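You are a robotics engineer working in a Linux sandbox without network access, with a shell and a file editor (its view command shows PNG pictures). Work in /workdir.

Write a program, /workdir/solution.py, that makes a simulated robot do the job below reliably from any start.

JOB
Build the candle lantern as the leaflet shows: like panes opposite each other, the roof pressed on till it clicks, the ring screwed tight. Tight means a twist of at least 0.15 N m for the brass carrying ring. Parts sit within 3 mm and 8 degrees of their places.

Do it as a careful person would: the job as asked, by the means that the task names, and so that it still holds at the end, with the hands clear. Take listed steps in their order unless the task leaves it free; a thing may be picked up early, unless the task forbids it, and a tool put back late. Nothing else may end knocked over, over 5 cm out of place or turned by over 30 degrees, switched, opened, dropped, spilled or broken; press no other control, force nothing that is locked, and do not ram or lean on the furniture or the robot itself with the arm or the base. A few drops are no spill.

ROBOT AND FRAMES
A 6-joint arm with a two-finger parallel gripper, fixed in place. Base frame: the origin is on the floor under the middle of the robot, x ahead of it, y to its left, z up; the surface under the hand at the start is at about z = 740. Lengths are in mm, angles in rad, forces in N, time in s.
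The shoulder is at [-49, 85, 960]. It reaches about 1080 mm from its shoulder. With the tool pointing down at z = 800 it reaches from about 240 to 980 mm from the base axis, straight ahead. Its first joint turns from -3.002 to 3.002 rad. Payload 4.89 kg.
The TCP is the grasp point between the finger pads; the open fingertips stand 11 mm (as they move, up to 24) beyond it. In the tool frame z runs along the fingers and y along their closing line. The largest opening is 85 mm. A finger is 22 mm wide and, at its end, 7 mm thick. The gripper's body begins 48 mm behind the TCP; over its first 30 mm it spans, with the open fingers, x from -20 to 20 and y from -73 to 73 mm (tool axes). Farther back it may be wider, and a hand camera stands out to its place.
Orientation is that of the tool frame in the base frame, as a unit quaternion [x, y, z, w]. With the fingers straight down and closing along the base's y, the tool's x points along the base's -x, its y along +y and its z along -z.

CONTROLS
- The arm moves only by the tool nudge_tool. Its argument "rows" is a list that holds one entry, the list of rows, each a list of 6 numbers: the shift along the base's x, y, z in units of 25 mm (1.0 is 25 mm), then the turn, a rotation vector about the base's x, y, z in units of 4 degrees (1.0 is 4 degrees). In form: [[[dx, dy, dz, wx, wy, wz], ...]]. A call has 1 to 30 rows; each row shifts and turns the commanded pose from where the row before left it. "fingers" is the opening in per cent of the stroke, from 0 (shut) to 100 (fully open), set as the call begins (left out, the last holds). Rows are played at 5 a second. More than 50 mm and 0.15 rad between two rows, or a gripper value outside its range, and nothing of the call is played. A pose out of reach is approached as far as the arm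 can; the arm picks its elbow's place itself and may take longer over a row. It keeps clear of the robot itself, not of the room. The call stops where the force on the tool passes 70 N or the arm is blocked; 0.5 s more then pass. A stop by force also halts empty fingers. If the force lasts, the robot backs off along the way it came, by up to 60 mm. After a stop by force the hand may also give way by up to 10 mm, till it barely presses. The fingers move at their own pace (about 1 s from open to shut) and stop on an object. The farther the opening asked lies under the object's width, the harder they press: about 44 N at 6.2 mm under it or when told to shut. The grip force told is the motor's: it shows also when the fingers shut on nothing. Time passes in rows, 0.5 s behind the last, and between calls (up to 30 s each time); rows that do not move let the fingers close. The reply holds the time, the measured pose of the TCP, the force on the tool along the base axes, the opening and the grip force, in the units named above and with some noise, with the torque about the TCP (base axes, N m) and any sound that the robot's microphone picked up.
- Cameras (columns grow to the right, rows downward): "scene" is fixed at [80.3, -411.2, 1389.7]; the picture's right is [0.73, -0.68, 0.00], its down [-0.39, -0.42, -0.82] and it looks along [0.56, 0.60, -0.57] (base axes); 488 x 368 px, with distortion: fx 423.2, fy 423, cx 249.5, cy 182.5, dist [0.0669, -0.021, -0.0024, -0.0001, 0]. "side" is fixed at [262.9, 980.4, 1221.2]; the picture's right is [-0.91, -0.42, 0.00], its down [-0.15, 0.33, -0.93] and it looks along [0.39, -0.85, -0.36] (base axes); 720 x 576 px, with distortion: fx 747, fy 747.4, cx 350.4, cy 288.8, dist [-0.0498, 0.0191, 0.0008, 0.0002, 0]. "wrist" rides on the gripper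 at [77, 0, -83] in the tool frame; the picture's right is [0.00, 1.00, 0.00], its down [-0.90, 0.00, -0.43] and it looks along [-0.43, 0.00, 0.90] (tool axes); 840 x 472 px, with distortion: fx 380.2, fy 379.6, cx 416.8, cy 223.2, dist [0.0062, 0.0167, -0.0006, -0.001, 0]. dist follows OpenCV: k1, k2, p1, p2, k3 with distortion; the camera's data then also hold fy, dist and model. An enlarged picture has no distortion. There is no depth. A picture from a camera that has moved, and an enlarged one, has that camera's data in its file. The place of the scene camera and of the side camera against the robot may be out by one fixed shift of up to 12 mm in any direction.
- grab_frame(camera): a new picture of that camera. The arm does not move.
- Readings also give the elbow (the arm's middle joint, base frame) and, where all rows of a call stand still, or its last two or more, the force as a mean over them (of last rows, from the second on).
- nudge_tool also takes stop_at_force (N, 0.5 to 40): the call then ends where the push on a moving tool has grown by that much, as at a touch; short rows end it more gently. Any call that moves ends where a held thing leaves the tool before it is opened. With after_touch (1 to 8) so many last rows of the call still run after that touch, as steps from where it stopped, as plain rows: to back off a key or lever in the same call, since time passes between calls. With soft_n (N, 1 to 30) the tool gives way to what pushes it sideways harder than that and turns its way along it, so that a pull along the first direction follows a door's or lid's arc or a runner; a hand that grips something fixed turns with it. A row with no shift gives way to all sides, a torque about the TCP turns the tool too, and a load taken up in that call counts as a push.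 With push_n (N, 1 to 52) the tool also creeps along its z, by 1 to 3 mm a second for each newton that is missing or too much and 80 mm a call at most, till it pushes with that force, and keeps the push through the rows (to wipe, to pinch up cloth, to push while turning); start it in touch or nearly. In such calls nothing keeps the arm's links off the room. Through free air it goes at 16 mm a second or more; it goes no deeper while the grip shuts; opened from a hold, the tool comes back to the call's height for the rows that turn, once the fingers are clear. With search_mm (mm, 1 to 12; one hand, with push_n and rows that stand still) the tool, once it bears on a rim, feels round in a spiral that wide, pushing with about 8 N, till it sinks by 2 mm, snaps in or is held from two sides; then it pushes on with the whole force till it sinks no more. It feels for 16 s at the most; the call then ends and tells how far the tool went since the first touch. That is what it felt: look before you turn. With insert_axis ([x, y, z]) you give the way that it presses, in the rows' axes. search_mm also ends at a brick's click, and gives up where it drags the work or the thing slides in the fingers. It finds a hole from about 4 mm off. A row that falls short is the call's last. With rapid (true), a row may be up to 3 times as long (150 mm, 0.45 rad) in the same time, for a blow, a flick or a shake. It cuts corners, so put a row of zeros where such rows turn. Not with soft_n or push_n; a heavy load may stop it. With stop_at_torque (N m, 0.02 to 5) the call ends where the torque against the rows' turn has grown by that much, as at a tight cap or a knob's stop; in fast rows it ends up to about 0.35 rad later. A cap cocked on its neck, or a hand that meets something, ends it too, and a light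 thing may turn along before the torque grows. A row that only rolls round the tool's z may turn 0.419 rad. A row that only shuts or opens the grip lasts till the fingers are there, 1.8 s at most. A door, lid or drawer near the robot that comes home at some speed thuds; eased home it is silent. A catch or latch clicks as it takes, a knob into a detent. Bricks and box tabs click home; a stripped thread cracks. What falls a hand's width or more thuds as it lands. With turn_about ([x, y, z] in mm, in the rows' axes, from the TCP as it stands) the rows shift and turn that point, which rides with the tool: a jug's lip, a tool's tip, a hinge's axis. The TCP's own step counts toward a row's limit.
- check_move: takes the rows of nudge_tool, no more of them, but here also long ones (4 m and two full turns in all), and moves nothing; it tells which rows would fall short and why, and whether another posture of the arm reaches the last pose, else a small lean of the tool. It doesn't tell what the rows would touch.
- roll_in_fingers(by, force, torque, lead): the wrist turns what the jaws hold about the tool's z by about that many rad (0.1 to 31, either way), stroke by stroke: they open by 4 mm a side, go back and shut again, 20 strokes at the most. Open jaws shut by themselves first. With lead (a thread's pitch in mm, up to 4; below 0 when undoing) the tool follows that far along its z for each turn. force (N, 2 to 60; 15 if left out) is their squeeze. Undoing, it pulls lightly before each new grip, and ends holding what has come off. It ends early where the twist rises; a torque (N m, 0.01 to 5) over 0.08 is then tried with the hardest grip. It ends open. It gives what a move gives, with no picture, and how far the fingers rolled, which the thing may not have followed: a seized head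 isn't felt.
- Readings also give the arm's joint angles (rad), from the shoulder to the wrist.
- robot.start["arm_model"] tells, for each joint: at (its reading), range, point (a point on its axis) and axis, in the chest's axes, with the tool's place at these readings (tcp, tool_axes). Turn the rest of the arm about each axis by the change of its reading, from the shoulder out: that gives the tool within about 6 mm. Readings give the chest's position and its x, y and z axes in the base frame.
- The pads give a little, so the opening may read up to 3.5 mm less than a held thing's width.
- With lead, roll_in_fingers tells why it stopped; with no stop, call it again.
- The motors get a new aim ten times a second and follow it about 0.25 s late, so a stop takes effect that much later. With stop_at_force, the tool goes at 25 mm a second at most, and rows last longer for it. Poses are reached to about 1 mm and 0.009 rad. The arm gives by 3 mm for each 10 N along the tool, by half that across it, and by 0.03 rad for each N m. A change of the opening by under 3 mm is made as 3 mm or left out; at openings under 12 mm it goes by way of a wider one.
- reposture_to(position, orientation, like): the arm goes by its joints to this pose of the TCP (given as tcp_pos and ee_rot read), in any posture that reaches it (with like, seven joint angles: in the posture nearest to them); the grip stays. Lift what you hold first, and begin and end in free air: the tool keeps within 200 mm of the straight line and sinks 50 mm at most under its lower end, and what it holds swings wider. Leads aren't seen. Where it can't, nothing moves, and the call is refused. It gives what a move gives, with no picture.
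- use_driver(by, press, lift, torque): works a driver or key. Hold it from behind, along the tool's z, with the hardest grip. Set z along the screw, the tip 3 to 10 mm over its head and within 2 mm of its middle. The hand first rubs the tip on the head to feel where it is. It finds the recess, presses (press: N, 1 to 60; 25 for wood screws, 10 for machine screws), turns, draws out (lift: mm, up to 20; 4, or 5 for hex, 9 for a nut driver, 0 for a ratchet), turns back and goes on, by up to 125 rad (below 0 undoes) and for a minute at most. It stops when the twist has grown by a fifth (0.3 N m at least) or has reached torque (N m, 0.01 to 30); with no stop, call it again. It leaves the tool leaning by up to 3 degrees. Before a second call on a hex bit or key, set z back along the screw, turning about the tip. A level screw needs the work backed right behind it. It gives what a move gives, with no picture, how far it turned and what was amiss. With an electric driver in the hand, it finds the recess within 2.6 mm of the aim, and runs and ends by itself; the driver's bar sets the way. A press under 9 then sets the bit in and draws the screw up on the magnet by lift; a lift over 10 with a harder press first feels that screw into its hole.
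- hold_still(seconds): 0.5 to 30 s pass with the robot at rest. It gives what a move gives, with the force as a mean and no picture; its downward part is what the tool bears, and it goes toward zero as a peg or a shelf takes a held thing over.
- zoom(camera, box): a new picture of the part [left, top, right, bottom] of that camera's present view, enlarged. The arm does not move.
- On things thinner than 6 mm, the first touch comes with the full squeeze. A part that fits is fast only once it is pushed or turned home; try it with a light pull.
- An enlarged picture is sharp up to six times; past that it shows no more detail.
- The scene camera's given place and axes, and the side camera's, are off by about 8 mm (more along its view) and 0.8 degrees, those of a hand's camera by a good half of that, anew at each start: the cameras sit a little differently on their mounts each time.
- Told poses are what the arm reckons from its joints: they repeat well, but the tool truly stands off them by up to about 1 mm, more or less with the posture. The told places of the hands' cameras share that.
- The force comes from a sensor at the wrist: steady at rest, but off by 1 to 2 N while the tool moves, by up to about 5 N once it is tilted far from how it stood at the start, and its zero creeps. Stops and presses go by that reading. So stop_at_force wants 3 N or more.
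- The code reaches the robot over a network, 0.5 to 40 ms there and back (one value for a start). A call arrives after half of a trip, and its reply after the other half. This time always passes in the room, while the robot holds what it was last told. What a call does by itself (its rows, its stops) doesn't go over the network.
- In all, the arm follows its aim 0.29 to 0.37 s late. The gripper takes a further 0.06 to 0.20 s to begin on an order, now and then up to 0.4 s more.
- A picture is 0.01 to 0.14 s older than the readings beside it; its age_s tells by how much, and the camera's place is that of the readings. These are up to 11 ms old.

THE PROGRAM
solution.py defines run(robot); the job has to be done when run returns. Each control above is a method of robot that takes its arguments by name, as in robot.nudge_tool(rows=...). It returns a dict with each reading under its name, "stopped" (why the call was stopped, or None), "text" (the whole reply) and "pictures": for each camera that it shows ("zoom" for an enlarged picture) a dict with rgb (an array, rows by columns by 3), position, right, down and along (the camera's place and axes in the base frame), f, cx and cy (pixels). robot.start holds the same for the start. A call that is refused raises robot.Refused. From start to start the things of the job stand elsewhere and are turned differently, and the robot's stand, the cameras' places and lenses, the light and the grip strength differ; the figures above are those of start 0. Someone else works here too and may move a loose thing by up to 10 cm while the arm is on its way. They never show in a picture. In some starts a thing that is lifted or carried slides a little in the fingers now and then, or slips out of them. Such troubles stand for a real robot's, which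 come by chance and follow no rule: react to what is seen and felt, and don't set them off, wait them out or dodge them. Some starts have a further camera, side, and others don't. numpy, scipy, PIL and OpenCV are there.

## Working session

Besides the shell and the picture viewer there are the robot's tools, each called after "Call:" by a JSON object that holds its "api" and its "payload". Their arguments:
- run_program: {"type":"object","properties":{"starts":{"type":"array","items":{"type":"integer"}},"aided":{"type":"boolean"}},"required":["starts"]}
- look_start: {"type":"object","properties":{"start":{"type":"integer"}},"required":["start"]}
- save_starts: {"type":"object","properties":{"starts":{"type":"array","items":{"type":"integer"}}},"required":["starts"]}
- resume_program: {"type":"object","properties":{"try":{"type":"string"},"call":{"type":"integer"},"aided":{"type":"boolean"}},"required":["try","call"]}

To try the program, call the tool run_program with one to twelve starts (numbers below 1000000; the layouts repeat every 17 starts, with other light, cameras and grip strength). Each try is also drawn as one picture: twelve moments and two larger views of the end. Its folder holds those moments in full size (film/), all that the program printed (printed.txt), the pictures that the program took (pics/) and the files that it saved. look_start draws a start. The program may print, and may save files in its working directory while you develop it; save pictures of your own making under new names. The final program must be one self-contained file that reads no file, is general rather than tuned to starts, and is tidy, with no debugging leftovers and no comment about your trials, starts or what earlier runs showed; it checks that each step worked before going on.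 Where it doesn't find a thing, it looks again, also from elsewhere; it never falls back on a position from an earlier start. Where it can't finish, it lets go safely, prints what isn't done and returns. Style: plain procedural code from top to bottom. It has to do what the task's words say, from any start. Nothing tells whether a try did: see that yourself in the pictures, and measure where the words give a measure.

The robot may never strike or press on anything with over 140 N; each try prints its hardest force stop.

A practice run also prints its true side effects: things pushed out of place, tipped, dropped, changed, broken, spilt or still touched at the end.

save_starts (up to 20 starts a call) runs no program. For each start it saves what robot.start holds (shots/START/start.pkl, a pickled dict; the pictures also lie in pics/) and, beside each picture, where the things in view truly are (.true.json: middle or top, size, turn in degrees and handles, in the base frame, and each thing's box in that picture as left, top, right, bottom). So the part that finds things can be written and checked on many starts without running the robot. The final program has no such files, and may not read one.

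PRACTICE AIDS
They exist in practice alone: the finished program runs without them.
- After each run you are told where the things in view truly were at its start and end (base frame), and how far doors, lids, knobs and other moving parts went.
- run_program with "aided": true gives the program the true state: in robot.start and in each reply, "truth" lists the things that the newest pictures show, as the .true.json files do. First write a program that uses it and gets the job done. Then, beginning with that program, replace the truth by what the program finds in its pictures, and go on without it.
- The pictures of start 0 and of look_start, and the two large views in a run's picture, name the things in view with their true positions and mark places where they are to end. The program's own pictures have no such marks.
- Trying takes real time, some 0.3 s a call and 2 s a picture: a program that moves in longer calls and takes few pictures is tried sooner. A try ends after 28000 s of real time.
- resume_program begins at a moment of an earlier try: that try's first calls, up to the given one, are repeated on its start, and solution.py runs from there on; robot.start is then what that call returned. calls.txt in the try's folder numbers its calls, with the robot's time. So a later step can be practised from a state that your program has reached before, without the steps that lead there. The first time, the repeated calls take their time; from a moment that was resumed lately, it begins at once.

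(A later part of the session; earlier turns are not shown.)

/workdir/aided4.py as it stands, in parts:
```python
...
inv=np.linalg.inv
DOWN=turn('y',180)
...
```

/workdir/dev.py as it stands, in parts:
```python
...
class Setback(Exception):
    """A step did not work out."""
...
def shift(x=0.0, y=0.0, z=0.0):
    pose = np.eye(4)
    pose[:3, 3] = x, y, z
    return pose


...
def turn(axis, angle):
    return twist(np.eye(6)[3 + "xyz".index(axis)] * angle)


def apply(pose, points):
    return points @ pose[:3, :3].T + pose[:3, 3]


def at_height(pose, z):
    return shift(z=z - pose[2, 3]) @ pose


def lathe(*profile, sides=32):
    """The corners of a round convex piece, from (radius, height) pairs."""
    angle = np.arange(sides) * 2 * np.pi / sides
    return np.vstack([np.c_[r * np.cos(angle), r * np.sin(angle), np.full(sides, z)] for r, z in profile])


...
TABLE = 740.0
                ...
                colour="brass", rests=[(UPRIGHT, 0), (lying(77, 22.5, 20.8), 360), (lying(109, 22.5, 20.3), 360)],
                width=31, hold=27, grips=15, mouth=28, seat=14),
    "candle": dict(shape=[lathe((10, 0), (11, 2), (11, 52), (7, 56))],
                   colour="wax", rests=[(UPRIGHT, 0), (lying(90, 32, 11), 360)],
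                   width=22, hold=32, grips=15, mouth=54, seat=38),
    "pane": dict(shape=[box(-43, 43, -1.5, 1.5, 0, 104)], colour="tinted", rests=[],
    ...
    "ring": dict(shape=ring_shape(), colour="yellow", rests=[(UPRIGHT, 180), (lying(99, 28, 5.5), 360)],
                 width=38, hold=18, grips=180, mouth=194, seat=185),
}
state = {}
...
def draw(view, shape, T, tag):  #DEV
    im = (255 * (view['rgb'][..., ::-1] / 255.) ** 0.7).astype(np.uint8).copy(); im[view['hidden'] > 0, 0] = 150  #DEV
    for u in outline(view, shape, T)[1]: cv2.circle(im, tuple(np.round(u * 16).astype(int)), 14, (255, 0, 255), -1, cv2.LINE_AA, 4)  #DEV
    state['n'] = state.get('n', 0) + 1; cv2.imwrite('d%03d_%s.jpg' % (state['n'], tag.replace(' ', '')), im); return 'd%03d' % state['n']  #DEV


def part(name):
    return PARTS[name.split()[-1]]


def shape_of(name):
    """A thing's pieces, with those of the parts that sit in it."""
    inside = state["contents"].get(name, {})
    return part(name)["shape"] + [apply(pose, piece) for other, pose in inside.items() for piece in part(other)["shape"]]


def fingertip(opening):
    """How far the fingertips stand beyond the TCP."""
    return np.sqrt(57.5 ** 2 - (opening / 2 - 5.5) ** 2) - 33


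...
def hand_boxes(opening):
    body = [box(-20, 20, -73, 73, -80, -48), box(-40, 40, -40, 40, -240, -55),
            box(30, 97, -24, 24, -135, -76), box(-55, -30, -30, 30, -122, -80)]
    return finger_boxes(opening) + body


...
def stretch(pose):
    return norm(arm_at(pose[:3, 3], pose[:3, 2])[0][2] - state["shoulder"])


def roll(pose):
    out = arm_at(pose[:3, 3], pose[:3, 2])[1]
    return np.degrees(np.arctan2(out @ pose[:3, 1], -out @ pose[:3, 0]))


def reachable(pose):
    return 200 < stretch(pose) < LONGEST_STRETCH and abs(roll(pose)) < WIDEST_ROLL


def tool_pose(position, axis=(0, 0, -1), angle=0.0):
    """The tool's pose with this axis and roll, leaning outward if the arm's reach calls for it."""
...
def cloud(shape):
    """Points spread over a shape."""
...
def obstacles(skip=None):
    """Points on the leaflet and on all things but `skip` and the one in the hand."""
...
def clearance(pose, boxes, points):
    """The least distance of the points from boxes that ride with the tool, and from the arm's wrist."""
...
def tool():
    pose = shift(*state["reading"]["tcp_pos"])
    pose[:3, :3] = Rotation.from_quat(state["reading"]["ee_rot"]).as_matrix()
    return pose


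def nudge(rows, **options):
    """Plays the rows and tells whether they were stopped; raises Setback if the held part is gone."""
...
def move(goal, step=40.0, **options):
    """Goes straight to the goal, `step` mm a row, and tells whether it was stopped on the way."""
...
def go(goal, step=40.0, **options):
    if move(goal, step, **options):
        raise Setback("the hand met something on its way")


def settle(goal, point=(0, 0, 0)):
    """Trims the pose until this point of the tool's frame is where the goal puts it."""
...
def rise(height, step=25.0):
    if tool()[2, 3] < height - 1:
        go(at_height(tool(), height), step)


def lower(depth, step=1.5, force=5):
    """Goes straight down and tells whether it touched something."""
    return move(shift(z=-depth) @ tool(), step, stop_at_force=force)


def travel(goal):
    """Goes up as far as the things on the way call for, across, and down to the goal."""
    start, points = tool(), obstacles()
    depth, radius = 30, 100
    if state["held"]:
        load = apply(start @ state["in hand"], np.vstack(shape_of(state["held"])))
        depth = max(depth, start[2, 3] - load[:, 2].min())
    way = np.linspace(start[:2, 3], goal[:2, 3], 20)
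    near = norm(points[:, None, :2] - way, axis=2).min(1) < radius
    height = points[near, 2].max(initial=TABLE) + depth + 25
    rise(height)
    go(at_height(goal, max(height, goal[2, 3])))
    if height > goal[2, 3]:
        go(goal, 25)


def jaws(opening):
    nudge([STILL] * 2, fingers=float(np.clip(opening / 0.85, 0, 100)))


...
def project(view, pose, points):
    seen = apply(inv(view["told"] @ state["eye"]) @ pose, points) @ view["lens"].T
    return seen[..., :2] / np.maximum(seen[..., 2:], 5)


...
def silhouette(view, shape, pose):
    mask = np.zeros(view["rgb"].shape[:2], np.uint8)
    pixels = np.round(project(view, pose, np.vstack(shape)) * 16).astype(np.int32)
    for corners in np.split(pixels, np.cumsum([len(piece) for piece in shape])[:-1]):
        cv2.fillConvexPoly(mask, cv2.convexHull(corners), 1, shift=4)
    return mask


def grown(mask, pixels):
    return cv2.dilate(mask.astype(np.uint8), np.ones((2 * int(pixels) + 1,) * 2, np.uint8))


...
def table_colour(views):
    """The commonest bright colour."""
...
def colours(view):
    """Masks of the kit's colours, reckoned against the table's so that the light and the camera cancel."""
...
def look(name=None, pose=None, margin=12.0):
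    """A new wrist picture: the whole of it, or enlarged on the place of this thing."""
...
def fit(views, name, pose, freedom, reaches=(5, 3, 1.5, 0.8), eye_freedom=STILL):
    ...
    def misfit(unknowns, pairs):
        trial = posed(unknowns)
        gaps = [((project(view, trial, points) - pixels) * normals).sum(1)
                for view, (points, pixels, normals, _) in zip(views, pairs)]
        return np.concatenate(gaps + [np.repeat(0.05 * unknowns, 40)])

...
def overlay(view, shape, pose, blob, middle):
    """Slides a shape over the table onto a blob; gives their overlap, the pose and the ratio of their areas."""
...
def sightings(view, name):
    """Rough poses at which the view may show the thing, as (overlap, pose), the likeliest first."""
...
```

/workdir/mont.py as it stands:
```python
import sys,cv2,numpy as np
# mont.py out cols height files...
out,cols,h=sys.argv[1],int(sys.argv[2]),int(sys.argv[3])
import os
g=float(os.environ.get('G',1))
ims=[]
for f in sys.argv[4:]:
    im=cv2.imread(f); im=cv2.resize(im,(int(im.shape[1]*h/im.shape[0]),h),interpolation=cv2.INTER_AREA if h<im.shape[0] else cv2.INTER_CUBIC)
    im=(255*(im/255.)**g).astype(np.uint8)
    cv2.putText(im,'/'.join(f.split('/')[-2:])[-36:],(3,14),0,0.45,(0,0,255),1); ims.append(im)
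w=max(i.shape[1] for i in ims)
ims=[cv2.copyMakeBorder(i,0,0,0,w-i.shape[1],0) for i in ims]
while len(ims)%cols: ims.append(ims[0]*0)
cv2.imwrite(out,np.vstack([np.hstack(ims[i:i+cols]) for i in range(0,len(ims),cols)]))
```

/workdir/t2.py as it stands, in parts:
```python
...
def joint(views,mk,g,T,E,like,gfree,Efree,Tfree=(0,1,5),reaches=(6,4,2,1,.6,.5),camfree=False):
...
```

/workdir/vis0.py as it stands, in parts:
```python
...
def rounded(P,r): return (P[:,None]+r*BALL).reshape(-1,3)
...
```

Create /workdir/half2.txt:
```python
            for first in range(0, max(period, 1), 180):
                step = min(period, 180) / 12
                yaws = first + np.arange(12) * step
                for _ in range(2):
                    tries = {yaw: overlay(view, shape, shift(z=TABLE) @ turn("z", yaw) @ rest, blob, middle)[:2] for yaw in set(yaws)}
                    best = max(tries, key=lambda yaw: tries[yaw][0])
                    yaws = best + np.arange(-2, 3) * step / 4
                found.append(tries[best])
    return sorted([entry for entry in found if entry[0] > 0.45], key=lambda entry: -entry[0])


def middle_of(name, pose):
    corners = np.vstack(shape_of(name))
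    return apply(pose, (corners.min(0) + corners.max(0)) / 2)


def taken(name, pose, places):
    """Whether another thing is known to stand there."""
    return any(norm((middle_of(name, pose) - middle_of(other, place))[:2]) < 28
               for other, place in places.items() if other != name)


def take_note(views, least):
    """Records the rough places of the things on the table, the surest sightings first."""
    entries = [(overlap, name, pose) for name in state["on table"] if name != state["held"]
               for view in views for overlap, pose in sightings(view, name) if overlap > least]
    places = {}
    for overlap, name, pose in sorted(entries, key=lambda entry: -entry[0]):
        if name not in places and not taken(name, pose, places):
            places[name] = pose
    for name, pose in places.items():
        known = state["places"].get(name)
        if known is None or norm((middle_of(name, pose) - middle_of(name, known))[:2]) > 25 and not taken(name, pose, state["places"]):
            state["places"][name] = pose
            log('noted', name, pose)  #DEV


def viewpoints(bearings, radii, angle=0):
    """Poses high over the table, to and fro across the arm's reach."""
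    hub = shift(*state["shoulder"][:2], TABLE + 420)
    return [tool_pose(apply(hub @ turn("z", bearing), np.array([radius, 0, 0])), angle=angle)
            for row, radius in enumerate(radii) for bearing in bearings[::(-1) ** row]]


def view_pose(point, distance, angle=0.0, aside=0.0):
    """A pose whose camera looks down on the point, well clear of the fingers."""
    outward = (point - state["shoulder"]) * [1, 1, 0]
    for lean in np.arange(0, 0.8, 0.04):
        pose = tool_pose(state["shoulder"] + 600 * outward / norm(outward), lean * outward / norm(outward) - [0, 0, 1], angle)
        pose[:3, 3] = point - pose[:3, :3] @ [77 - 0.2 * distance, aside * distance, distance - 83]
        if stretch(pose) < LONGEST_STRETCH - 25:
            break
    return pose


def survey():
    """Looks over the table for the things, the bare table top and the leaflet."""
    jaws(85)
    rise(TABLE + 420)
    views = []
    for pose in viewpoints((55, 20, -15), (420, 600, 780)):
        go(pose)
        views.append(look())
    state["table colour"] = table_colour(views)
    take_note(views, 0.6)
    cells = np.mgrid[0:1400:20, -700:1100:20, TABLE:TABLE + 1].reshape(3, -1).T
    seen = {"table": np.zeros(len(cells), bool), "paper": np.zeros(len(cells), bool)}
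    for view in views:
        pixels = np.round(project(view, UPRIGHT, cells)).astype(int)
        inside = ((pixels >= 0) & (pixels < view["hidden"].shape[::-1])).all(1)
        for colour in seen:
            mask = grown(~colours(view)[colour] | view["hidden"], 2) == 0
            seen[colour][inside] |= mask[pixels[inside, 1], pixels[inside, 0]]
    state["table top"] = cells[seen["table"]]
    paper = cells[seen["paper"] & ~seen["table"]]
    paper = paper[(norm(paper[:, None] - paper, axis=2) < 110).sum(1) > 12]
    state["leaflet"] = np.vstack([paper + [0, 0, z] for z in range(0, 271, 30)])
    log('table', state['table colour'], len(state['table top']), len(paper)); pickle.dump((state['table top'], paper, state['places']), open('map.pkl', 'wb'))  #DEV


def examine(name, guess):
    """Looks closely at the place where a thing may be; gives its pose, or None."""
    distance = 230 + np.vstack(shape_of(name))[:, 2].max() * 0.6
    travel(view_pose(middle_of(name, guess), distance, aside=0.72 if state["held"] == "roof" else 0))
    view = look(name, guess, 25)
    starts = [pose for _, pose in sightings(view, name)[:5]] + [guess]
    fits = [fit([view], name, start, (8, 8, 0, 0, 0, 8)) for start in starts]
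    pose, support = max(fits, key=lambda entry: entry[1])
    log('examine', name, pose, [round(float(f[1]), 2) for f in fits], draw(view, shape_of(name), pose, 'ex' + name))  #DEV
    return pose if support > 0.62 else None


def find(name):
    """The thing's pose: looks where it was last seen, then round that place, then all over the table."""
    last = state["places"].get(name)
    pose = None if last is None else examine(name, last)
    lookouts = [] if last is None else [view_pose(middle_of(name, last), 480, angle) for angle in (0, 90, -90)]
    lookouts += viewpoints((55, 20, -15), (420, 600, 780)) + viewpoints(range(-50, 80, 18), (750, 450), 90)
    while pose is None and lookouts:
        travel(lookouts.pop(0))
        for _, guess in sightings(look(), name):
            if not taken(name, guess, state["places"]):
                pose = examine(name, guess)
                break
    if pose is None:
        raise Setback(f"the {name} is not to be seen")
    state["places"][name] = pose
    return pose


def calibrate():
    """Finds how the wrist camera sits on its mount, from views of the frame from all sides."""
    for attempt in range(3):
        pose = find("lantern")
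        views = []
        for angle, aside in ((-140, 0), (-50, 0.3), (0, -0.45), (0, 0.45), (50, -0.3), (140, 0)):
            travel(view_pose(middle_of("lantern", pose), 280, angle, aside))
            views.append(look("lantern", pose, 20))
        pose, support = fit(views, "lantern", pose, (8, 8, 0, 0, 0, 3), (14, 10, 6, 3, 1.5, 0.8), (5, 5, 5, 1, 1, 1))
        log('calibrated', pose, support, state['eye'][:3, 3], Rotation.from_matrix(state['eye'][:3, :3]).as_rotvec(degrees=True) * 10, [draw(v, shape_of('lantern'), pose, 'cal') for v in views[:3]])  #DEV
        if support > 0.62:
            state["places"]["lantern"], state["eye error"] = pose, 0.7
            return
        state["eye"] = np.eye(4)
    raise Setback("the views of the frame do not agree")


def sort_panes():
    """Tells the amber panes in the rack from the green ones."""
    rack = find("rack")
    view = look("rack", rack)
    slots = list(state["contents"]["rack"].values())
    masks = np.array([silhouette(view, part("pane")["shape"], rack @ slot) for slot in slots])
    alone = (masks.sum(0) == 1) & (view["hidden"] == 0) & colours(view)["tinted"]
    redness = [view["red"][alone & (mask > 0)].sum() / (1 + mask[alone].sum()) for mask in masks]
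    log('redness', np.array(redness) * 10)  #DEV
    names = ("first amber pane", "second amber pane", "first green pane", "second green pane")
    state["contents"]["rack"] = {name: slots[k] for name, k in zip(names, np.argsort(redness)[::-1])}


# ---------------------------------------------------------------- taking and placing

def seats(name):
    """The poses in which the part is home, in the lantern's frame."""
    if name.endswith("pane"):
        side = 90 * ("green" in name) + 180 * ("second" in name)
        return [turn("z", side) @ shift(0, 47, part(name)["seat"]) @ turn("z", yaw) for yaw in (0, 180)]
    return [shift(z=part(name)["seat"]) @ turn("z", yaw) for yaw in range(0, 360, 10 if name == "ring" else 90)]


def best_seat(name, in_hand):
    """The seat that suits the arm best for this hold, and whether the arm reaches it."""
    lift = shift(z=part(name)["mouth"] - part(name)["seat"] + 12)
    wanted = -90 if name == "ring" else 0
    options = [(seat, lift @ state["places"]["lantern"] @ seat @ inv(in_hand)) for seat in seats(name)]
    seat, pose = max(options, key=lambda option: (reachable(option[1]), -abs(roll(option[1]) - wanted)))
    return seat, reachable(pose)


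def choose_grip(name, pose, opening):
    """The part's pose, turned as its symmetry allows, and the tool's pose for the roomiest grip on it."""
    points, options = obstacles(skip="rack" if name in state["contents"]["rack"] else name), []
    for yaw in range(0, 360, part(name)["grips"]):
        for lean in sorted(range(-34, 35, 2), key=abs):
            hold = shift(z=part(name)["hold"] + 11 * abs(np.sin(np.radians(lean))))
            grip = hold @ turn("y", lean) @ shift(z=fingertip(part(name)["width"])) @ DOWN
            turned = pose @ turn("z", yaw)
            if reachable(shift(z=35) @ turned @ grip) and best_seat(name, inv(grip))[1]:
                room = clearance(turned @ grip, hand_boxes(opening), points)
                merit = min(room, 20) + 5 * min(room, 3) - abs(lean) - abs(roll(turned @ grip)) / 40
                options.append((merit, turned, turned @ grip))
                options[-1] += (room, lean)  #DEV
                break
    if not options:
        raise Setback(f"the {name} is out of reach")
    log('grip', name, *max(options, key=lambda option: option[0])[2:])  #DEV
    return max(options, key=lambda option: option[0])[1:3]


def seen_at(name, pose):
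    """Whether a new picture shows the part at this pose."""
    view = look(name, pose)
    seen, support = fit([view], name, pose, (2, 2, 0.5, 0, 0, 2), (2.5, 1.2, 0.8))
    log('  there', name, (inv(tool()) @ seen)[:3, 3] - (inv(tool()) @ pose)[:3, 3], support, draw(view, shape_of(name), seen, 'th' + name))  #DEV
    return support > 0.45 and norm(seen[:2, 3] - pose[:2, 3]) < 2


def still_there(name, pose):
    if not seen_at(name, pose):
        raise Setback(f"the {name} is no longer where it was")


def shut_on(name, pose):
    """Shuts the jaws on the part at this pose and checks their opening."""
    in_hand = inv(tool()) @ pose
    jaws(0)
    log('  shut', state['reading']['opening'], in_hand, state['reading']['ft_force'])  #DEV
    if not -2 - 0.05 * part(name)["width"] < state["reading"]["opening"] - part(name)["width"] < 2.5:
        jaws(part(name)["width"] + 20)
        raise Setback(f"the fingers missed the {name}")
    pitch = np.degrees(np.arctan2(in_hand[0, 2], in_hand[2, 2]))
    state["held"], state["in hand"] = name, shift(in_hand[0, 3], 0, in_hand[2, 3]) @ turn("y", pitch)


def take(name, pose, grip, opening):
    """Comes down on the part with open jaws, looking again on the way, and grips it."""
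    above = apply(pose, np.vstack(shape_of(name)))[:, 2].max() + 34 - grip[2, 3]
    jaws(opening)
    travel(shift(z=above) @ grip)
    go(shift(z=above) @ grip, 5, stop_at_force=8)
    still_there(name, pose)
    go(shift(z=2) @ grip, 3, stop_at_force=5)
    settle(grip)
    still_there(name, pose)
    shut_on(name, pose)


def pick(name):
    """Finds the part, stands it up if it lies, and takes it from above."""
    if name in state["contents"]["rack"]:
        pose = find("rack") @ state["contents"]["rack"][name]
    else:
        pose = find(name)
    take_note([look()], 0.8)
    if pose[2, 2] < 0.9:
        pose = stand_up(name, pose)
    opening = part(name)["width"] + 18
    pose, grip = choose_grip(name, pose, opening)
    take(name, pose, grip, opening)
    state["taken from"] = pose
    rise(grip[2, 3] + 30, 8)
    rise(grip[2, 3] + 120 * name.endswith("pane"))
    state["contents"]["rack"].pop(name, None)


def check_hold(name):
    """Looks at the part in the fingers and records how it sits there now."""
    expected = tool() @ state["in hand"]
    view = look(name, expected)
    fits = [fit([view], name, shift(z=-slide) @ expected, (0, 0.3, 4, 0, 0, 0), (2, 1.2, 0.8)) for slide in (0, 4, 8, 12, -4)]
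    pose, support = max(fits, key=lambda entry: entry[1] - 0.003 * norm(entry[0][:3, 3] - expected[:3, 3]))
    free = fit([view], name, pose, (3, 1, 4, 0, 4, 0), (2, 1.2, 0.8))  #DEV
    log('  hold', name, (inv(expected) @ pose)[:3, 3], [round(float(f[1]), 2) for f in fits], 'free', inv(expected) @ free[0], free[1], draw(view, shape_of(name), pose, 'ho' + name))  #DEV
    if support > 0.4:
        state["in hand"] = inv(tool()) @ pose


def check_lantern():
    """Whether a new picture shows the lantern where it was; its pose is then brought up to date."""
    known = state["places"]["lantern"]
    view = look("lantern", known)
    pose, support = fit([view], "lantern", known, (2, 2, 0.5, 0, 0, 1), (3, 1.5, 0.8))
    log('  lantern', inv(known) @ pose, support, draw(view, shape_of('lantern'), pose, 'la'))  #DEV
    if support < 0.55 or norm(pose[:2, 3] - known[:2, 3]) > 2.5:
        return False
    state["places"]["lantern"] = at_height(pose, TABLE)
    return True


def foot_height():
    return (tool() @ state["in hand"])[2, 3] - TABLE


def over_seat(seat, height):
    """The tool's pose that holds the part's foot at this height over its seat."""
    return at_height(state["places"]["lantern"] @ seat, TABLE + height) @ inv(state["in hand"])


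def insert(name):
    """Lowers the held part into its place, trying a little to the side if it meets the rim; gives the seat."""
    mouth = part(name)["mouth"]
    home = mouth - 3 if name == "ring" else part(name)["seat"]
    for offset in ((0, 0), (0, 0), (0, 0), (1.5, 0), (-1.5, 0), (0, 1.5), (0, -1.5), (3, 0), (-3, 0)):
        seat = best_seat(name, state["in hand"])[0]
        travel(over_seat(seat, mouth + 20))
        check_hold(name)
        go(over_seat(seat, max(mouth, 122) + 12), 5, stop_at_force=8)
        if not check_lantern():
            find("lantern")
            continue
        aim = over_seat(seat @ shift(*offset), mouth + 4)
        touched = move(aim, 4, stop_at_force=6)
        if not touched:
            settle(aim, state["in hand"][:3, 3])
            touched = lower(min(14, mouth - home + 9), 1.2)
        if not touched and foot_height() > home + 12:
            touched = lower(foot_height() - home - 10, 3, 10)
        if not touched and foot_height() > home - 3:
            touched = lower(foot_height() - home + 5, 1.5, 8)
        log('  down', name, offset, touched, foot_height() - home, state['reading']['ft_force'])  #DEV
        if touched and abs(foot_height() - home) > 2:
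            check_hold(name)
        if touched and -4 < foot_height() - home < (2 if name == "ring" else 3):
            return seat
        rise(tool()[2, 3] + mouth + 10 - foot_height(), 5)
    raise Setback(f"the {name} does not go into its place")


def let_go():
    """Opens the jaws and draws the hand up from the part."""
    state["held"] = None
    jaws(state["reading"]["opening"] + 14)
    rise(tool()[2, 3] + 50, 10)


def press_roof():
    """Presses ever harder until the roof clicks, then eases off."""
    for force in (15, 25, 35, 45, 52, 52):
        if "snap" in state["sounds"] or "click" in state["sounds"]:
            break
        nudge([STILL] * 8, push_n=force)
        log('  press', force, foot_height(), state['reading']['ft_force'])  #DEV
    nudge([STILL] * 8, push_n=2)
    log('  eased', foot_height(), state['reading']['ft_force'])  #DEV
    if "snap" not in state["sounds"] and "click" not in state["sounds"]:
        raise Setback("the roof does not click")


# ---------------------------------------------------------------- standing up, screwing

def tilted_grip(spot, height, tilt, width):
    """The tool tilted about the spot's y, a corner of its pads at this height over the spot."""
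    return spot @ shift(z=height) @ turn("y", tilt) @ DOWN @ shift(7.5, 0, 3.5 - fingertip(width))


def roomy_spot(name, here, low, high, tilt):
    """The nearest place and heading on the table where the hand has room to tip a part up."""
    width, points, top = part(name)["width"], obstacles(skip=name), state["table top"]
    cells = [cell for cell in top[::3] if (norm(top - cell, axis=1) < 70).sum() > 34 and norm((points - cell)[:, :2], axis=1).min() > 70]
    spots = [(norm(cell - here[:3, 3]) + abs(yaw), shift(*(cell - here[:3, 3])) @ here @ turn("z", yaw))
             for cell in cells + [here[:3, 3]] for yaw in range(-180, 180, 20)]
    for _, spot in sorted(spots, key=lambda entry: entry[0]):
        poses = [tilted_grip(spot, height, lean, width) for height, lean in ((low, tilt - 45), (high, 25), (high, 0), (high, -25), (high, -45))]
        if all(reachable(pose) and reachable(shift(z=80) @ pose) and clearance(pose, hand_boxes(width + 18), points) > 18 for pose in poses):
            return spot
    raise Setback(f"there is no room to stand the {name} up")


def spot_under(name, pose):
    """The pose on the table under the lying part's pivot, with x toward the part's top; and the pivot's height."""
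    x, y, z = apply(pose, np.array([0, 0, part(name)["pivot"]]))
    return shift(x, y, TABLE) @ turn("z", np.degrees(np.arctan2(pose[1, 2], pose[0, 2]))), z - TABLE


def set_down(goal):
    """Lowers the held part onto the table, where the tool is near the goal, and lets it go."""
    name = state["held"]
    if not move(shift(z=10) @ goal, 4, stop_at_force=5):
        lower(16, 1, 4)
    state["places"][name] = tool() @ state["in hand"]
    log('  set down', state['places'][name], tool()[2, 3] - goal[2, 3])  #DEV
    let_go()


def stand_up(name, pose):
    """Tips a lying part onto its foot, after moving it to where there is room; gives its new pose."""
    width, pivot = part(name)["width"], part(name)["pivot"]
    tilt = np.degrees(np.arccos(pose[2, 2]))
    here, height = spot_under(name, pose)
    spot = roomy_spot(name, here, height, pivot, tilt)
    log('spot', here, spot)  #DEV
    if not np.allclose(spot, here):
        grips = [shift(z=max(height - 8, 1.2) + fingertip(width)) @ turn("z", yaw) @ DOWN for yaw in (0, 180)]
        grip = max(grips, key=lambda grip: (reachable(here @ grip) and reachable(spot @ grip),
                                            clearance(here @ grip, hand_boxes(width + 14), obstacles(skip=name))))
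        take(name, pose, here @ grip, width + 14)
        rise(tool()[2, 3] + 30, 8)
        travel(shift(z=30) @ spot @ grip)
        set_down(spot @ grip)
        pose = find(name)
        spot, height = spot_under(name, pose)
    grip = tilted_grip(spot, height, tilt - 45, width)
    jaws(width + 8)
    travel(tilted_grip(spot, 80, 0, width))
    go(tilted_grip(spot, 80, 0, width), 25)
    go(shift(z=50) @ grip)
    go(shift(z=8) @ grip, 4, stop_at_force=5)
    settle(shift(z=8) @ grip, (0, 0, 20))
    still_there(name, pose)
    if lower(8 if height > 8 else 14, 1, 4):
        nudge([[0, 0, 1 / 25, 0, 0, 0], STILL])
    shut_on(name, pose)
    go(shift(z=50) @ grip, 10)
    go(tilted_grip(spot, pivot + 30, -45, width))
    set_down(tilted_grip(spot, pivot, -45, width))
    go(tilted_grip(spot, 100, 0, width))
    state["places"][name] = spot
    pose = find(name)
    if pose[2, 2] < 0.9:
        raise Setback(f"the {name} does not stand")
    return pose


def screw_ring():
    """Turns the ring down the stud by half turns, then on by small steps until it is tight."""
    start = tool()
    for stroke in range(18):
        if stroke < 2:
            tight = nudge([[0, 0, 0, 0, 0, -3]] * 15, push_n=4, stop_at_torque=0.1)
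        else:
            tight = nudge([[0, 0, -0.5 / 25 / 30, 0, 0, -1.5]] * 30, stop_at_torque=0.1)
        log('  stroke', stroke, tool(), state['reading']['ft_force'], state['reading']['moment'], state['reading']['opening'])  #DEV
        if tight:
            break
        state["held"] = None
        jaws(50)
        back = shift(z=-0.5 * (stroke + 1)) @ start
        go(back)
        settle(back)
        shut_on("ring", back @ state["in hand"])
    else:
        raise Setback("the ring does not draw tight")
    for step in range(14):
        nudge([[0, 0, 0, 0, 0, -0.75], STILL, STILL])
        log('  tighten', tool(), state['reading']['ft_force'], state['reading']['moment'])  #DEV
        if state["reading"]["moment"][2] > 0.3:
            return
    raise Setback("the ring does not draw tight")


# ---------------------------------------------------------------- the job

def mount(name):
    """Brings one part from where it is into its place on the lantern."""
    for attempt in range(5):
        try:
            if not state["held"]:
                pick(name)
            state["sounds"] = ""
            seat = insert(name)
            if name == "roof":
                press_roof()
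            if name == "ring":
                screw_ring()
                seat = at_height(inv(state["places"]["lantern"]) @ tool() @ state["in hand"], 185)
            let_go()
            seen_at(name, state["places"]["lantern"] @ seat)
            state["contents"]["lantern"][name] = seat
            state["places"].pop(name, None)
            state["on table"].discard(name)
            state["clouds"]["lantern"] = cloud(shape_of("lantern"))
            break
        except Setback as setback:
            log('SETBACK', setback); print(state['reading']['time'], setback)  #DEV
            if attempt == 4 or "not to be seen" in str(setback):
                raise
            rise(tool()[2, 3] + 40, 10)
    find("lantern")


def run(robot):
    model = robot.start["arm_model"]
    slots = {f"{y} pane": shift(0, y, 8) for y in (-60, -20, 20, 60)}
    state.clear()
    state.update({"robot": robot, "reading": robot.start, "sounds": "", "held": None, "places": {},
                  "shoulder": np.add(robot.start["chest position"], model["point"][0]),
                  "eye": np.eye(4), "eye error": 5, "contents": {"lantern": {}, "rack": slots},
                  "on table": set(PARTS) - {"pane"}})
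    state["clouds"] = {name: cloud(shape_of(name)) for name in PARTS}
    to_do = ["cup", "candle", "first amber pane", "second amber pane", "first green pane", "second green pane",
             "roof", "cowl", "ring"]
    try:
        survey()
        calibrate()
        sort_panes()
        while to_do:
            mount(to_do[0])
            to_do.pop(0)
        print("The lantern is built.")
    except (Setback, robot.Refused) as reason:
        print(f"Not fitted: {', '.join(to_do)} ({reason}).")
```

```text
New file created successfully at /workdir/half2.txt
```

```bash
cd /workdir && python3 - <<'EOF'
s=open('dev.py').read()
a=s.index("def travel(goal):"); b=s.index("def jaws(")
s=s[:a]+'''def travel(goal):
    """Goes to the goal, or to above it if the things on the way call for more height."""
    start, points = tool(), obstacles()
    depth = 30
    if state["held"]:
        load = apply(start @ state["in hand"], np.vstack(shape_of(state["held"])))
        depth = max(depth, start[2, 3] - load[:, 2].min())
    way = np.linspace(start[:2, 3], goal[:2, 3], 20)
    near = norm(points[:, None, :2] - way, axis=2).min(1) < 110
    height = points[near, 2].max(initial=TABLE) + depth + 25
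    rise(height)
    go(at_height(goal, max(height, goal[2, 3])))


'''+s[b:]
s=s.replace("np.repeat(0.05 * unknowns, 40)","np.repeat(0.1 * unknowns, 100)")
a=s.index("            for first in range(0, max(period, 1), 180):")
s=s[:a]+open('half2.txt').read()
s=s.replace("hold=27,","hold=27, pivot=22.5,").replace("hold=32,","hold=32, pivot=32,").replace("hold=18,","hold=18, pivot=28,")
open('dev.py','w').write(s)
EOF
rm half2.txt; python3 -c "import dev" && cp dev.py solution.py
```

```text
(no output)
```

Call:
{"api": "run_program", "payload": {"starts": [0,1]}}

```text
start 0: the program ran to its end; ended at 1620 s after 956 calls; force stops 0; side effects: lantern pane2 is still touched; picture: runs/013_start0/film.png
truly, at the start (base frame, mm): cast lantern frame middle [567.0, 228.0, 801.0], turned -142.0 degrees; brass candle cup middle [800.0, -142.0, 760.0], turned 91.0 degrees; beeswax candle middle [688.0, -37.0, 768.0], turned 25.0 degrees; amber glass pane middle [789.0, 403.0, 800.0], turned 37.0 degrees; green glass pane middle [740.0, 467.0, 800.0], turned 37.0 degrees; amber glass pane middle [765.0, 435.0, 800.0], turned 37.0 degrees; green glass pane middle [716.0, 499.0, 800.0], turned 37.0 degrees; chimney cowl middle [535.0, -133.0, 747.0], turned -63.0 degrees; copper lantern roof middle [783.0, 116.0, 780.0], turned 27.0 degrees; brass carrying ring middle [798.0, 300.0, 747.0], turned -21.0 degrees
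truly, at the end (base frame, mm): cast lantern frame middle [567.0, 227.0, 801.0], turned -143.0 degrees; brass candle cup middle [568.0, 227.0, 774.0], turned 143.0 degrees; beeswax candle middle [567.0, 227.0, 806.0], turned 77.0 degrees; amber glass pane middle [789.0, 403.0, 800.0], turned 37.0 degrees; green glass pane middle [593.0, 188.0, 929.0], turned 38.0 degrees; amber glass pane middle [765.0, 435.0, 800.0], turned 37.0 degrees; green glass pane middle [538.0, 265.0, 806.0], turned 37.0 degrees; chimney cowl middle [535.0, -133.0, 747.0], turned -63.0 degrees; copper lantern roof middle [783.0, 116.0, 780.0], turned 27.0 degrees; brass carrying ring middle [798.0, 300.0, 747.0], turned -21.0 degrees; slotted pane rack middle [752.0, 451.0, 752.0], turned 37.0 degrees; lantern leaflet middle [1012.0, 139.0, 873.0], turned -98.0 degrees
643.0 the second amber pane does not go into its place
877.8 the second amber pane does not go into its place
1124.8 the second amber pane does not go into its place
1365.6 the second amber pane does not go into its place
1619.9 the second amber pane does not go into its place
Not fitted: second amber pane, first green pane, second green pane, roof, cowl, ring (the second amber pane does not go into its place).

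start 1: the program ran to its end; ended at 584 s after 399 calls; force stops 0; side effects: none; picture: runs/013_start1/film.png
truly, at the start (base frame, mm): cast lantern frame middle [784.0, 224.0, 801.0], turned 113.0 degrees; brass candle cup middle [707.0, -33.0, 760.0], turned 124.0 degrees; beeswax candle middle [724.0, 338.0, 768.0], turned 153.0 degrees; amber glass pane middle [779.0, 424.0, 800.0], turned 8.0 degrees; green glass pane middle [768.0, 504.0, 800.0], turned 8.0 degrees; amber glass pane middle [774.0, 464.0, 800.0], turned 8.0 degrees; green glass pane middle [763.0, 543.0, 800.0], turned 8.0 degrees; chimney cowl middle [598.0, 54.0, 747.0], turned 178.0 degrees; copper lantern roof middle [540.0, 244.0, 780.0], turned 59.0 degrees; brass carrying ring middle [624.0, 433.0, 747.0], turned 60.0 degrees
truly, at the end (base frame, mm): cast lantern frame middle [784.0, 224.0, 801.0], turned 113.0 degrees; brass candle cup middle [784.0, 225.0, 774.0], turned 160.0 degrees; beeswax candle middle [784.0, 225.0, 806.0], turned -125.0 degrees; amber glass pane middle [828.0, 243.0, 806.0], turned -67.0 degrees; green glass pane middle [767.0, 268.0, 806.0], turned 23.0 degrees; amber glass pane middle [741.0, 206.0, 806.0], turned -67.0 degrees; green glass pane middle [803.0, 181.0, 806.0], turned 23.0 degrees; chimney cowl middle [784.0, 224.0, 919.0], turned -144.0 degrees; copper lantern roof middle [784.0, 224.0, 894.0], turned 113.0 degrees; brass carrying ring middle [624.0, 433.0, 747.0], turned 60.0 degrees
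584.2 the ring is not to be seen
Not fitted: ring (the ring is not to be seen).
```

```bash
cd /workdir && grep -v "noted" runs/013_start0/log.txt | cut -c1-210 | head -62; echo; grep -E "redn|ring" runs/013_start1/log.txt | head -5 | cut -c1-200
```

```text
  25.6 table [208.9 203.2 183.5] 2678 435
  37.5 examine lantern [563.5 225.2 740. ] yaw 38.4 tilt 0.0 [0.94, 0.94] d001
  57.5 calibrated [567.2 228.1 740. ] yaw 38.0 tilt 0.0 0.74 [2.9 2.8 0.3] [-2.7 -2.4  2.8] ['d002', 'd003', 'd004']
  62.7 examine rack [752.6 451.2 740. ] yaw -143.0 tilt 0.0 [0.8, 0.82, 0.8] d005
  62.7 redness [ 0.1 -4.1  3.4  3.9]
  67.0 examine cup [ 800.  -141.5  740. ] yaw -0.5 tilt 0.0 [1.0, 0.23, 0.22, 0.24, 0.22, 0.25] d006
  67.0 grip cup [ 800.  -141.5  790.6] yaw -15.5 tilt 180.0 71.62 0
  72.7   there cup [-0.2 -0.3 -0.1] 0.94 d007
  81.3    settle 5 [-0.4  0.1 -0.2] [ 0.1 -0.4  0. ]
  81.3   there cup [-0.2 -0.4 -0. ] 0.95 d008
  83.0   shut 30.0 [ 0.7  0.  50.8] yaw -0.0 tilt 179.6 [0.5, -0.5, -0.2]
  89.6   hold cup [-0.   0.1  0.7] [0.88, 0.46, 0.04, 0.14, 0.87] free [ 0.6  0.1 -1.3] yaw -0.0 tilt 2.8 0.94 d009
  90.9   lantern [-0.   0.1 -0.2] yaw -0.0 tilt 0.0 0.9 d010
 103.3    settle 5 [-0.2  0.2 -0.3] [ 0.2 -0.2  0. ]
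 108.3   down cup (0, 0) True 0.78 [-0.2, -0.2, -0.2]
 111.8   there cup [-0.6  0.  -0.1] 0.92 d011
 115.0 examine lantern [567.2 228.1 740. ] yaw 38.0 tilt 0.0 [0.96, 0.96] d012
 117.6 examine candle [688.1 -36.6 740. ] yaw 0.6 tilt 0.0 [1.0, 0.11, 0.1, 1.0] d013
 117.6 grip candle [688.1 -36.6 796.2] yaw -14.4 tilt 180.0 49.42 0
 122.8   there candle [-0.  -0.2 -0.1] 0.96 d014
 132.2    settle 5 [ 0.1  0.9 -0.7] [-0.1 -0.2  0.1]
 132.2   there candle [-0.1  0.   0. ] 0.95 d015
 133.9   shut 22.0 [ 0.3  0.8 56.9] yaw -0.1 tilt 179.7 [0.3, -0.2, -0.5]
 139.8   hold candle [-0.   0.2  0.2] [0.93, 0.93, 0.37, 0.37, 0.93] free [0.  0.3 0.1] yaw 0.0 tilt 0.2 0.94 d016
 141.2   lantern [ 0.1  0.1 -0.1] yaw -0.0 tilt 0.0 0.92 d017
 152.2    settle 5 [ 0.2  0.4 -0.5] [-0.4 -0.2 -0.1]
 157.6   down candle (0, 0) True 0.24 [-0.3, -0.1, 0.0]
 161.1   there candle [ 0.1 -0.3 -0.1] 0.76 d018
 164.0 examine lantern [567.3 228.3 740. ] yaw 38.0 tilt 0.0 [0.97, 0.97] d019
 166.6 examine rack [752.3 451.1 740. ] yaw 37.1 tilt 0.0 [0.83, 0.83, 0.83] d020
 166.6 grip first amber pane [716.1 498.9 856.4] yaw 37.1 tilt 180.0 132.6 0
 172.3   there first amber pane [ 0.6 -0.1  0. ] 0.81 d021
 181.5    settle 5 [ 0.6  0.  -0.2] [-0.4  0.2 -0.4]
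 181.5   there first amber pane [ 0.1 -0.   0. ] 0.81 d022
 183.2   shut 2.8 [ -0.9  -1.2 108.6] yaw 0.4 tilt 179.5 [0.6, -1.3, -0.5]
 190.0   hold first amber pane [-0.   0.2 -5.9] [0.76, 0.77, 0.68, 0.71, 0.47] free [ 0.4  0.3 -6.4] yaw -0.0 tilt 0.7 0.78 d023
 191.1   lantern [ 0.  -0.2 -0.2] yaw -0.0 tilt 0.0 0.95 d024
 198.7    settle 5 [0.  0.5 0.3] [-0.   0.3 -0.1]
 212.5   down first amber pane (0, 0) False -4.84 [0.1, -0.7, -0.8]
 220.4   hold first amber pane [ 0.  -0.2  2.1] [0.76, 0.75, 0.5, 0.49, 0.74] free [-0.1 -0.3  2.1] yaw -0.0 tilt 0.4 0.72 d025
 222.0   lantern [ 0.1  0.1 -0.1] yaw 0.0 tilt 0.0 0.95 d026
 229.6    settle 5 [ 0.3  0.2 -0.5] [-0.   0.3 -0.1]
 243.3   down first amber pane (0, 0) False -3.54 [-0.4, -0.9, 2.6]
 251.3   hold first amber pane [ 0.   0.  -1.5] [0.74, 0.7, 0.68, 0.71, 0.73] free [ 0.3 -0.  -2.5] yaw -0.0 tilt 0.4 0.73 d027
 252.6   lantern [-0.1  0.  -0.2] yaw -0.0 tilt 0.0 0.94 d028
 260.4    settle 5 [0.8 0.2 0.2] [ 0.  -0.2 -0.1]
 274.2   down first amber pane (0, 0) False -5.04 [2.1, 0.9, 2.4]
 282.1   hold first amber pane [-0.  -0.3  0.7] [0.71, 0.68, 0.71, 0.67, 0.7] free [ 0.4 -0.5 -0.6] yaw 0.0 tilt 0.8 0.7 d029
 283.5   lantern [ 0.1 -0.1 -0. ] yaw 0.0 tilt 0.0 0.93 d030
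 291.2    settle 5 [-0.1  0.3 -0.8] [0.  0.4 0.1]
 305.2   down first amber pane (1.5, 0) False -3.96 [-4.2, -4.0, 2.2]
 313.1   hold first amber pane [-0.   0.3 -1.4] [0.78, 0.74, 0.72, 0.71, 0.72] free [ 0.2  0.3 -1.5] yaw 0.0 tilt 0.4 0.73 d031
 314.5   lantern [-0.1  0.2 -0.3] yaw -0.1 tilt 0.0 0.93 d032
 317.1    settle 1 [0.  0.  0.2] [ 0.3 -0.1  0.4]
 331.0   down first amber pane (-1.5, 0) False -5.77 [4.5, 2.6, -1.5]
 339.0   hold first amber pane [0.  0.  3.8] [0.66, 0.63, 0.6, 0.51, 0.74] free [0.2 0.  3.4] yaw -0.0 tilt 0.5 0.74 d033
 340.5   lantern [-0.3 -0.1 -0.2] yaw 0.1 tilt 0.0 0.92 d034
 348.3    settle 5 [ 0.2 -0.1 -0.1] [-0.2  0.3  0.1]
 362.2   down first amber pane (0, 1.5) True -1.88 [-0.1, -1.3, 0.6]
 365.7   there first amber pane [-0.1  0.8  0. ] 0.81 d035
 367.5 examine lantern [567.1 228.2 740. ] yaw 38.0 tilt 0.0 [0.95, 0.95] d036
 370.1 examine rack [752.4 451.2 740. ] yaw 37.2 tilt 0.0 [0.91, 0.46, 0.91] d037

  26.6 noted ring [599.8 445.7 749.9] yaw -30.0 tilt 99.0
  65.8 redness [ 3.4  3.5 -0.1 -0.7]
 457.6 examine ring [604.6 445.9 749.9] yaw -28.6 tilt 99.0 [0.58, 0.53, 0.58] d063
 461.9 examine ring [604.3 445.6 749.9] yaw -28.4 tilt 99.0 [0.59, 0.59, 0.58] d064
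 469.6 examine ring [604.4 445.4 749.9] yaw -28.2 tilt 99.0 [0.56, 0.56, 0.56] d065
```

```bash
cd /workdir && rm -f v/a.png && python3 mont.py v/a.png 3 370 runs/013_start0/d0{03,09,20,22,23,35}*.jpg $(ls runs/013_start1/d*.jpg | sed -n '50,52p;58,59p;63p')
```

```text
(no output)
```

View /workdir/v/a.png

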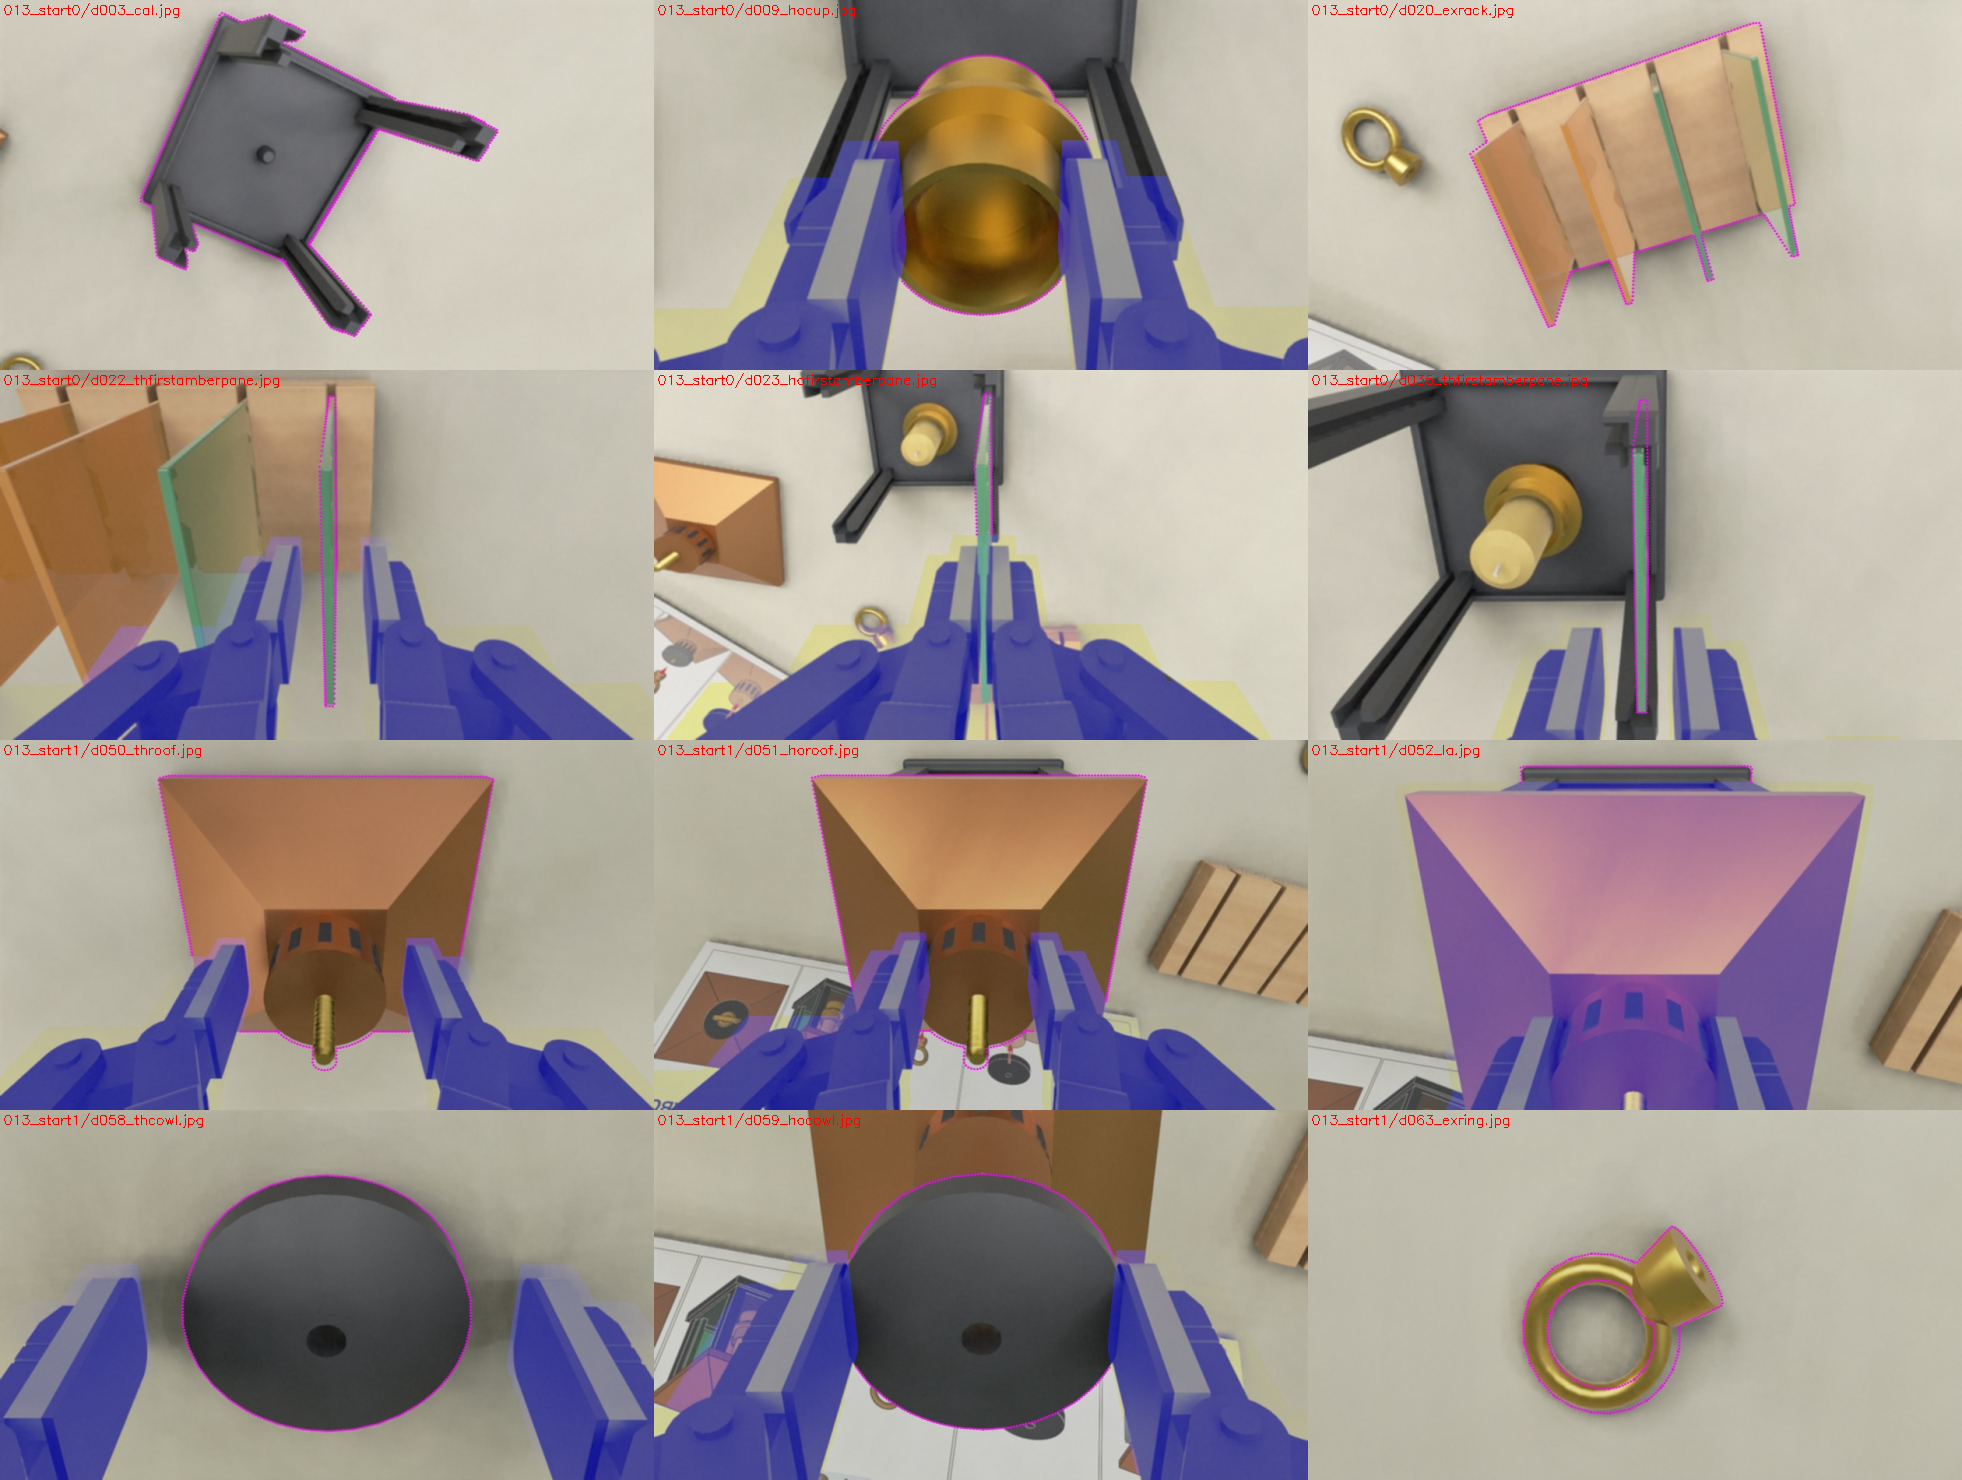

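```bash
cd /workdir && cat > t7.py <<'EOF'
from t2 import *
E=pickle.load(open('E0.pkl','rb'))[0]
import glob
print(glob.glob('runs/008_start0/*.pkl'))
def mk(g):
    r0,r1,z1,r2,z2,R,r,zc=g
    a=np.radians(np.arange(0,361,7.5)); c=np.c_[R*np.cos(a),0*a,zc+R*np.sin(a)]
    return [lathe((r0,0),(r1,z1),(r2,z2))]+[rounded(c[k:k+2],r) for k in range(len(c)-1)]
g=[10.5,8.5,12,4.5,16,15,3.1,28]
views=[load(D+f'ringz{k}.pkl') for k in range(2)]
T,_,g,_=joint(views,mk,g,shift(798,300,747)@turn('z',-21)@turn('x',99)@shift(z=-23.5),E,warm,list(range(8)),0,range(6),reaches=(2,1.5,1,1,.6,.4,.4))
for k in range(2): cv2.imwrite(f'v/g{k}.png',draw(views[k],mk(g),T))
for k,f in enumerate(sorted(glob.glob('runs/008_start0/[de]*.pkl'))): cv2.imwrite(f'v/g{k+2}.png',load(f)['rgb'][...,::-1])
EOF
python3 t7.py | tail -1; rm -f v/a.png; python3 mont.py v/a.png 3 400 v/g[0-5].png
```

```text
mk T [806.85 322.12 750.7 ] [ 158.16   79.9  -179.19] g [10.64  8.87 10.86  0.55 16.86 15.    3.12 28.51] med 0.083 E [ 2.4   2.8  -0.04] [-0.26 -0.12  0.27]
```

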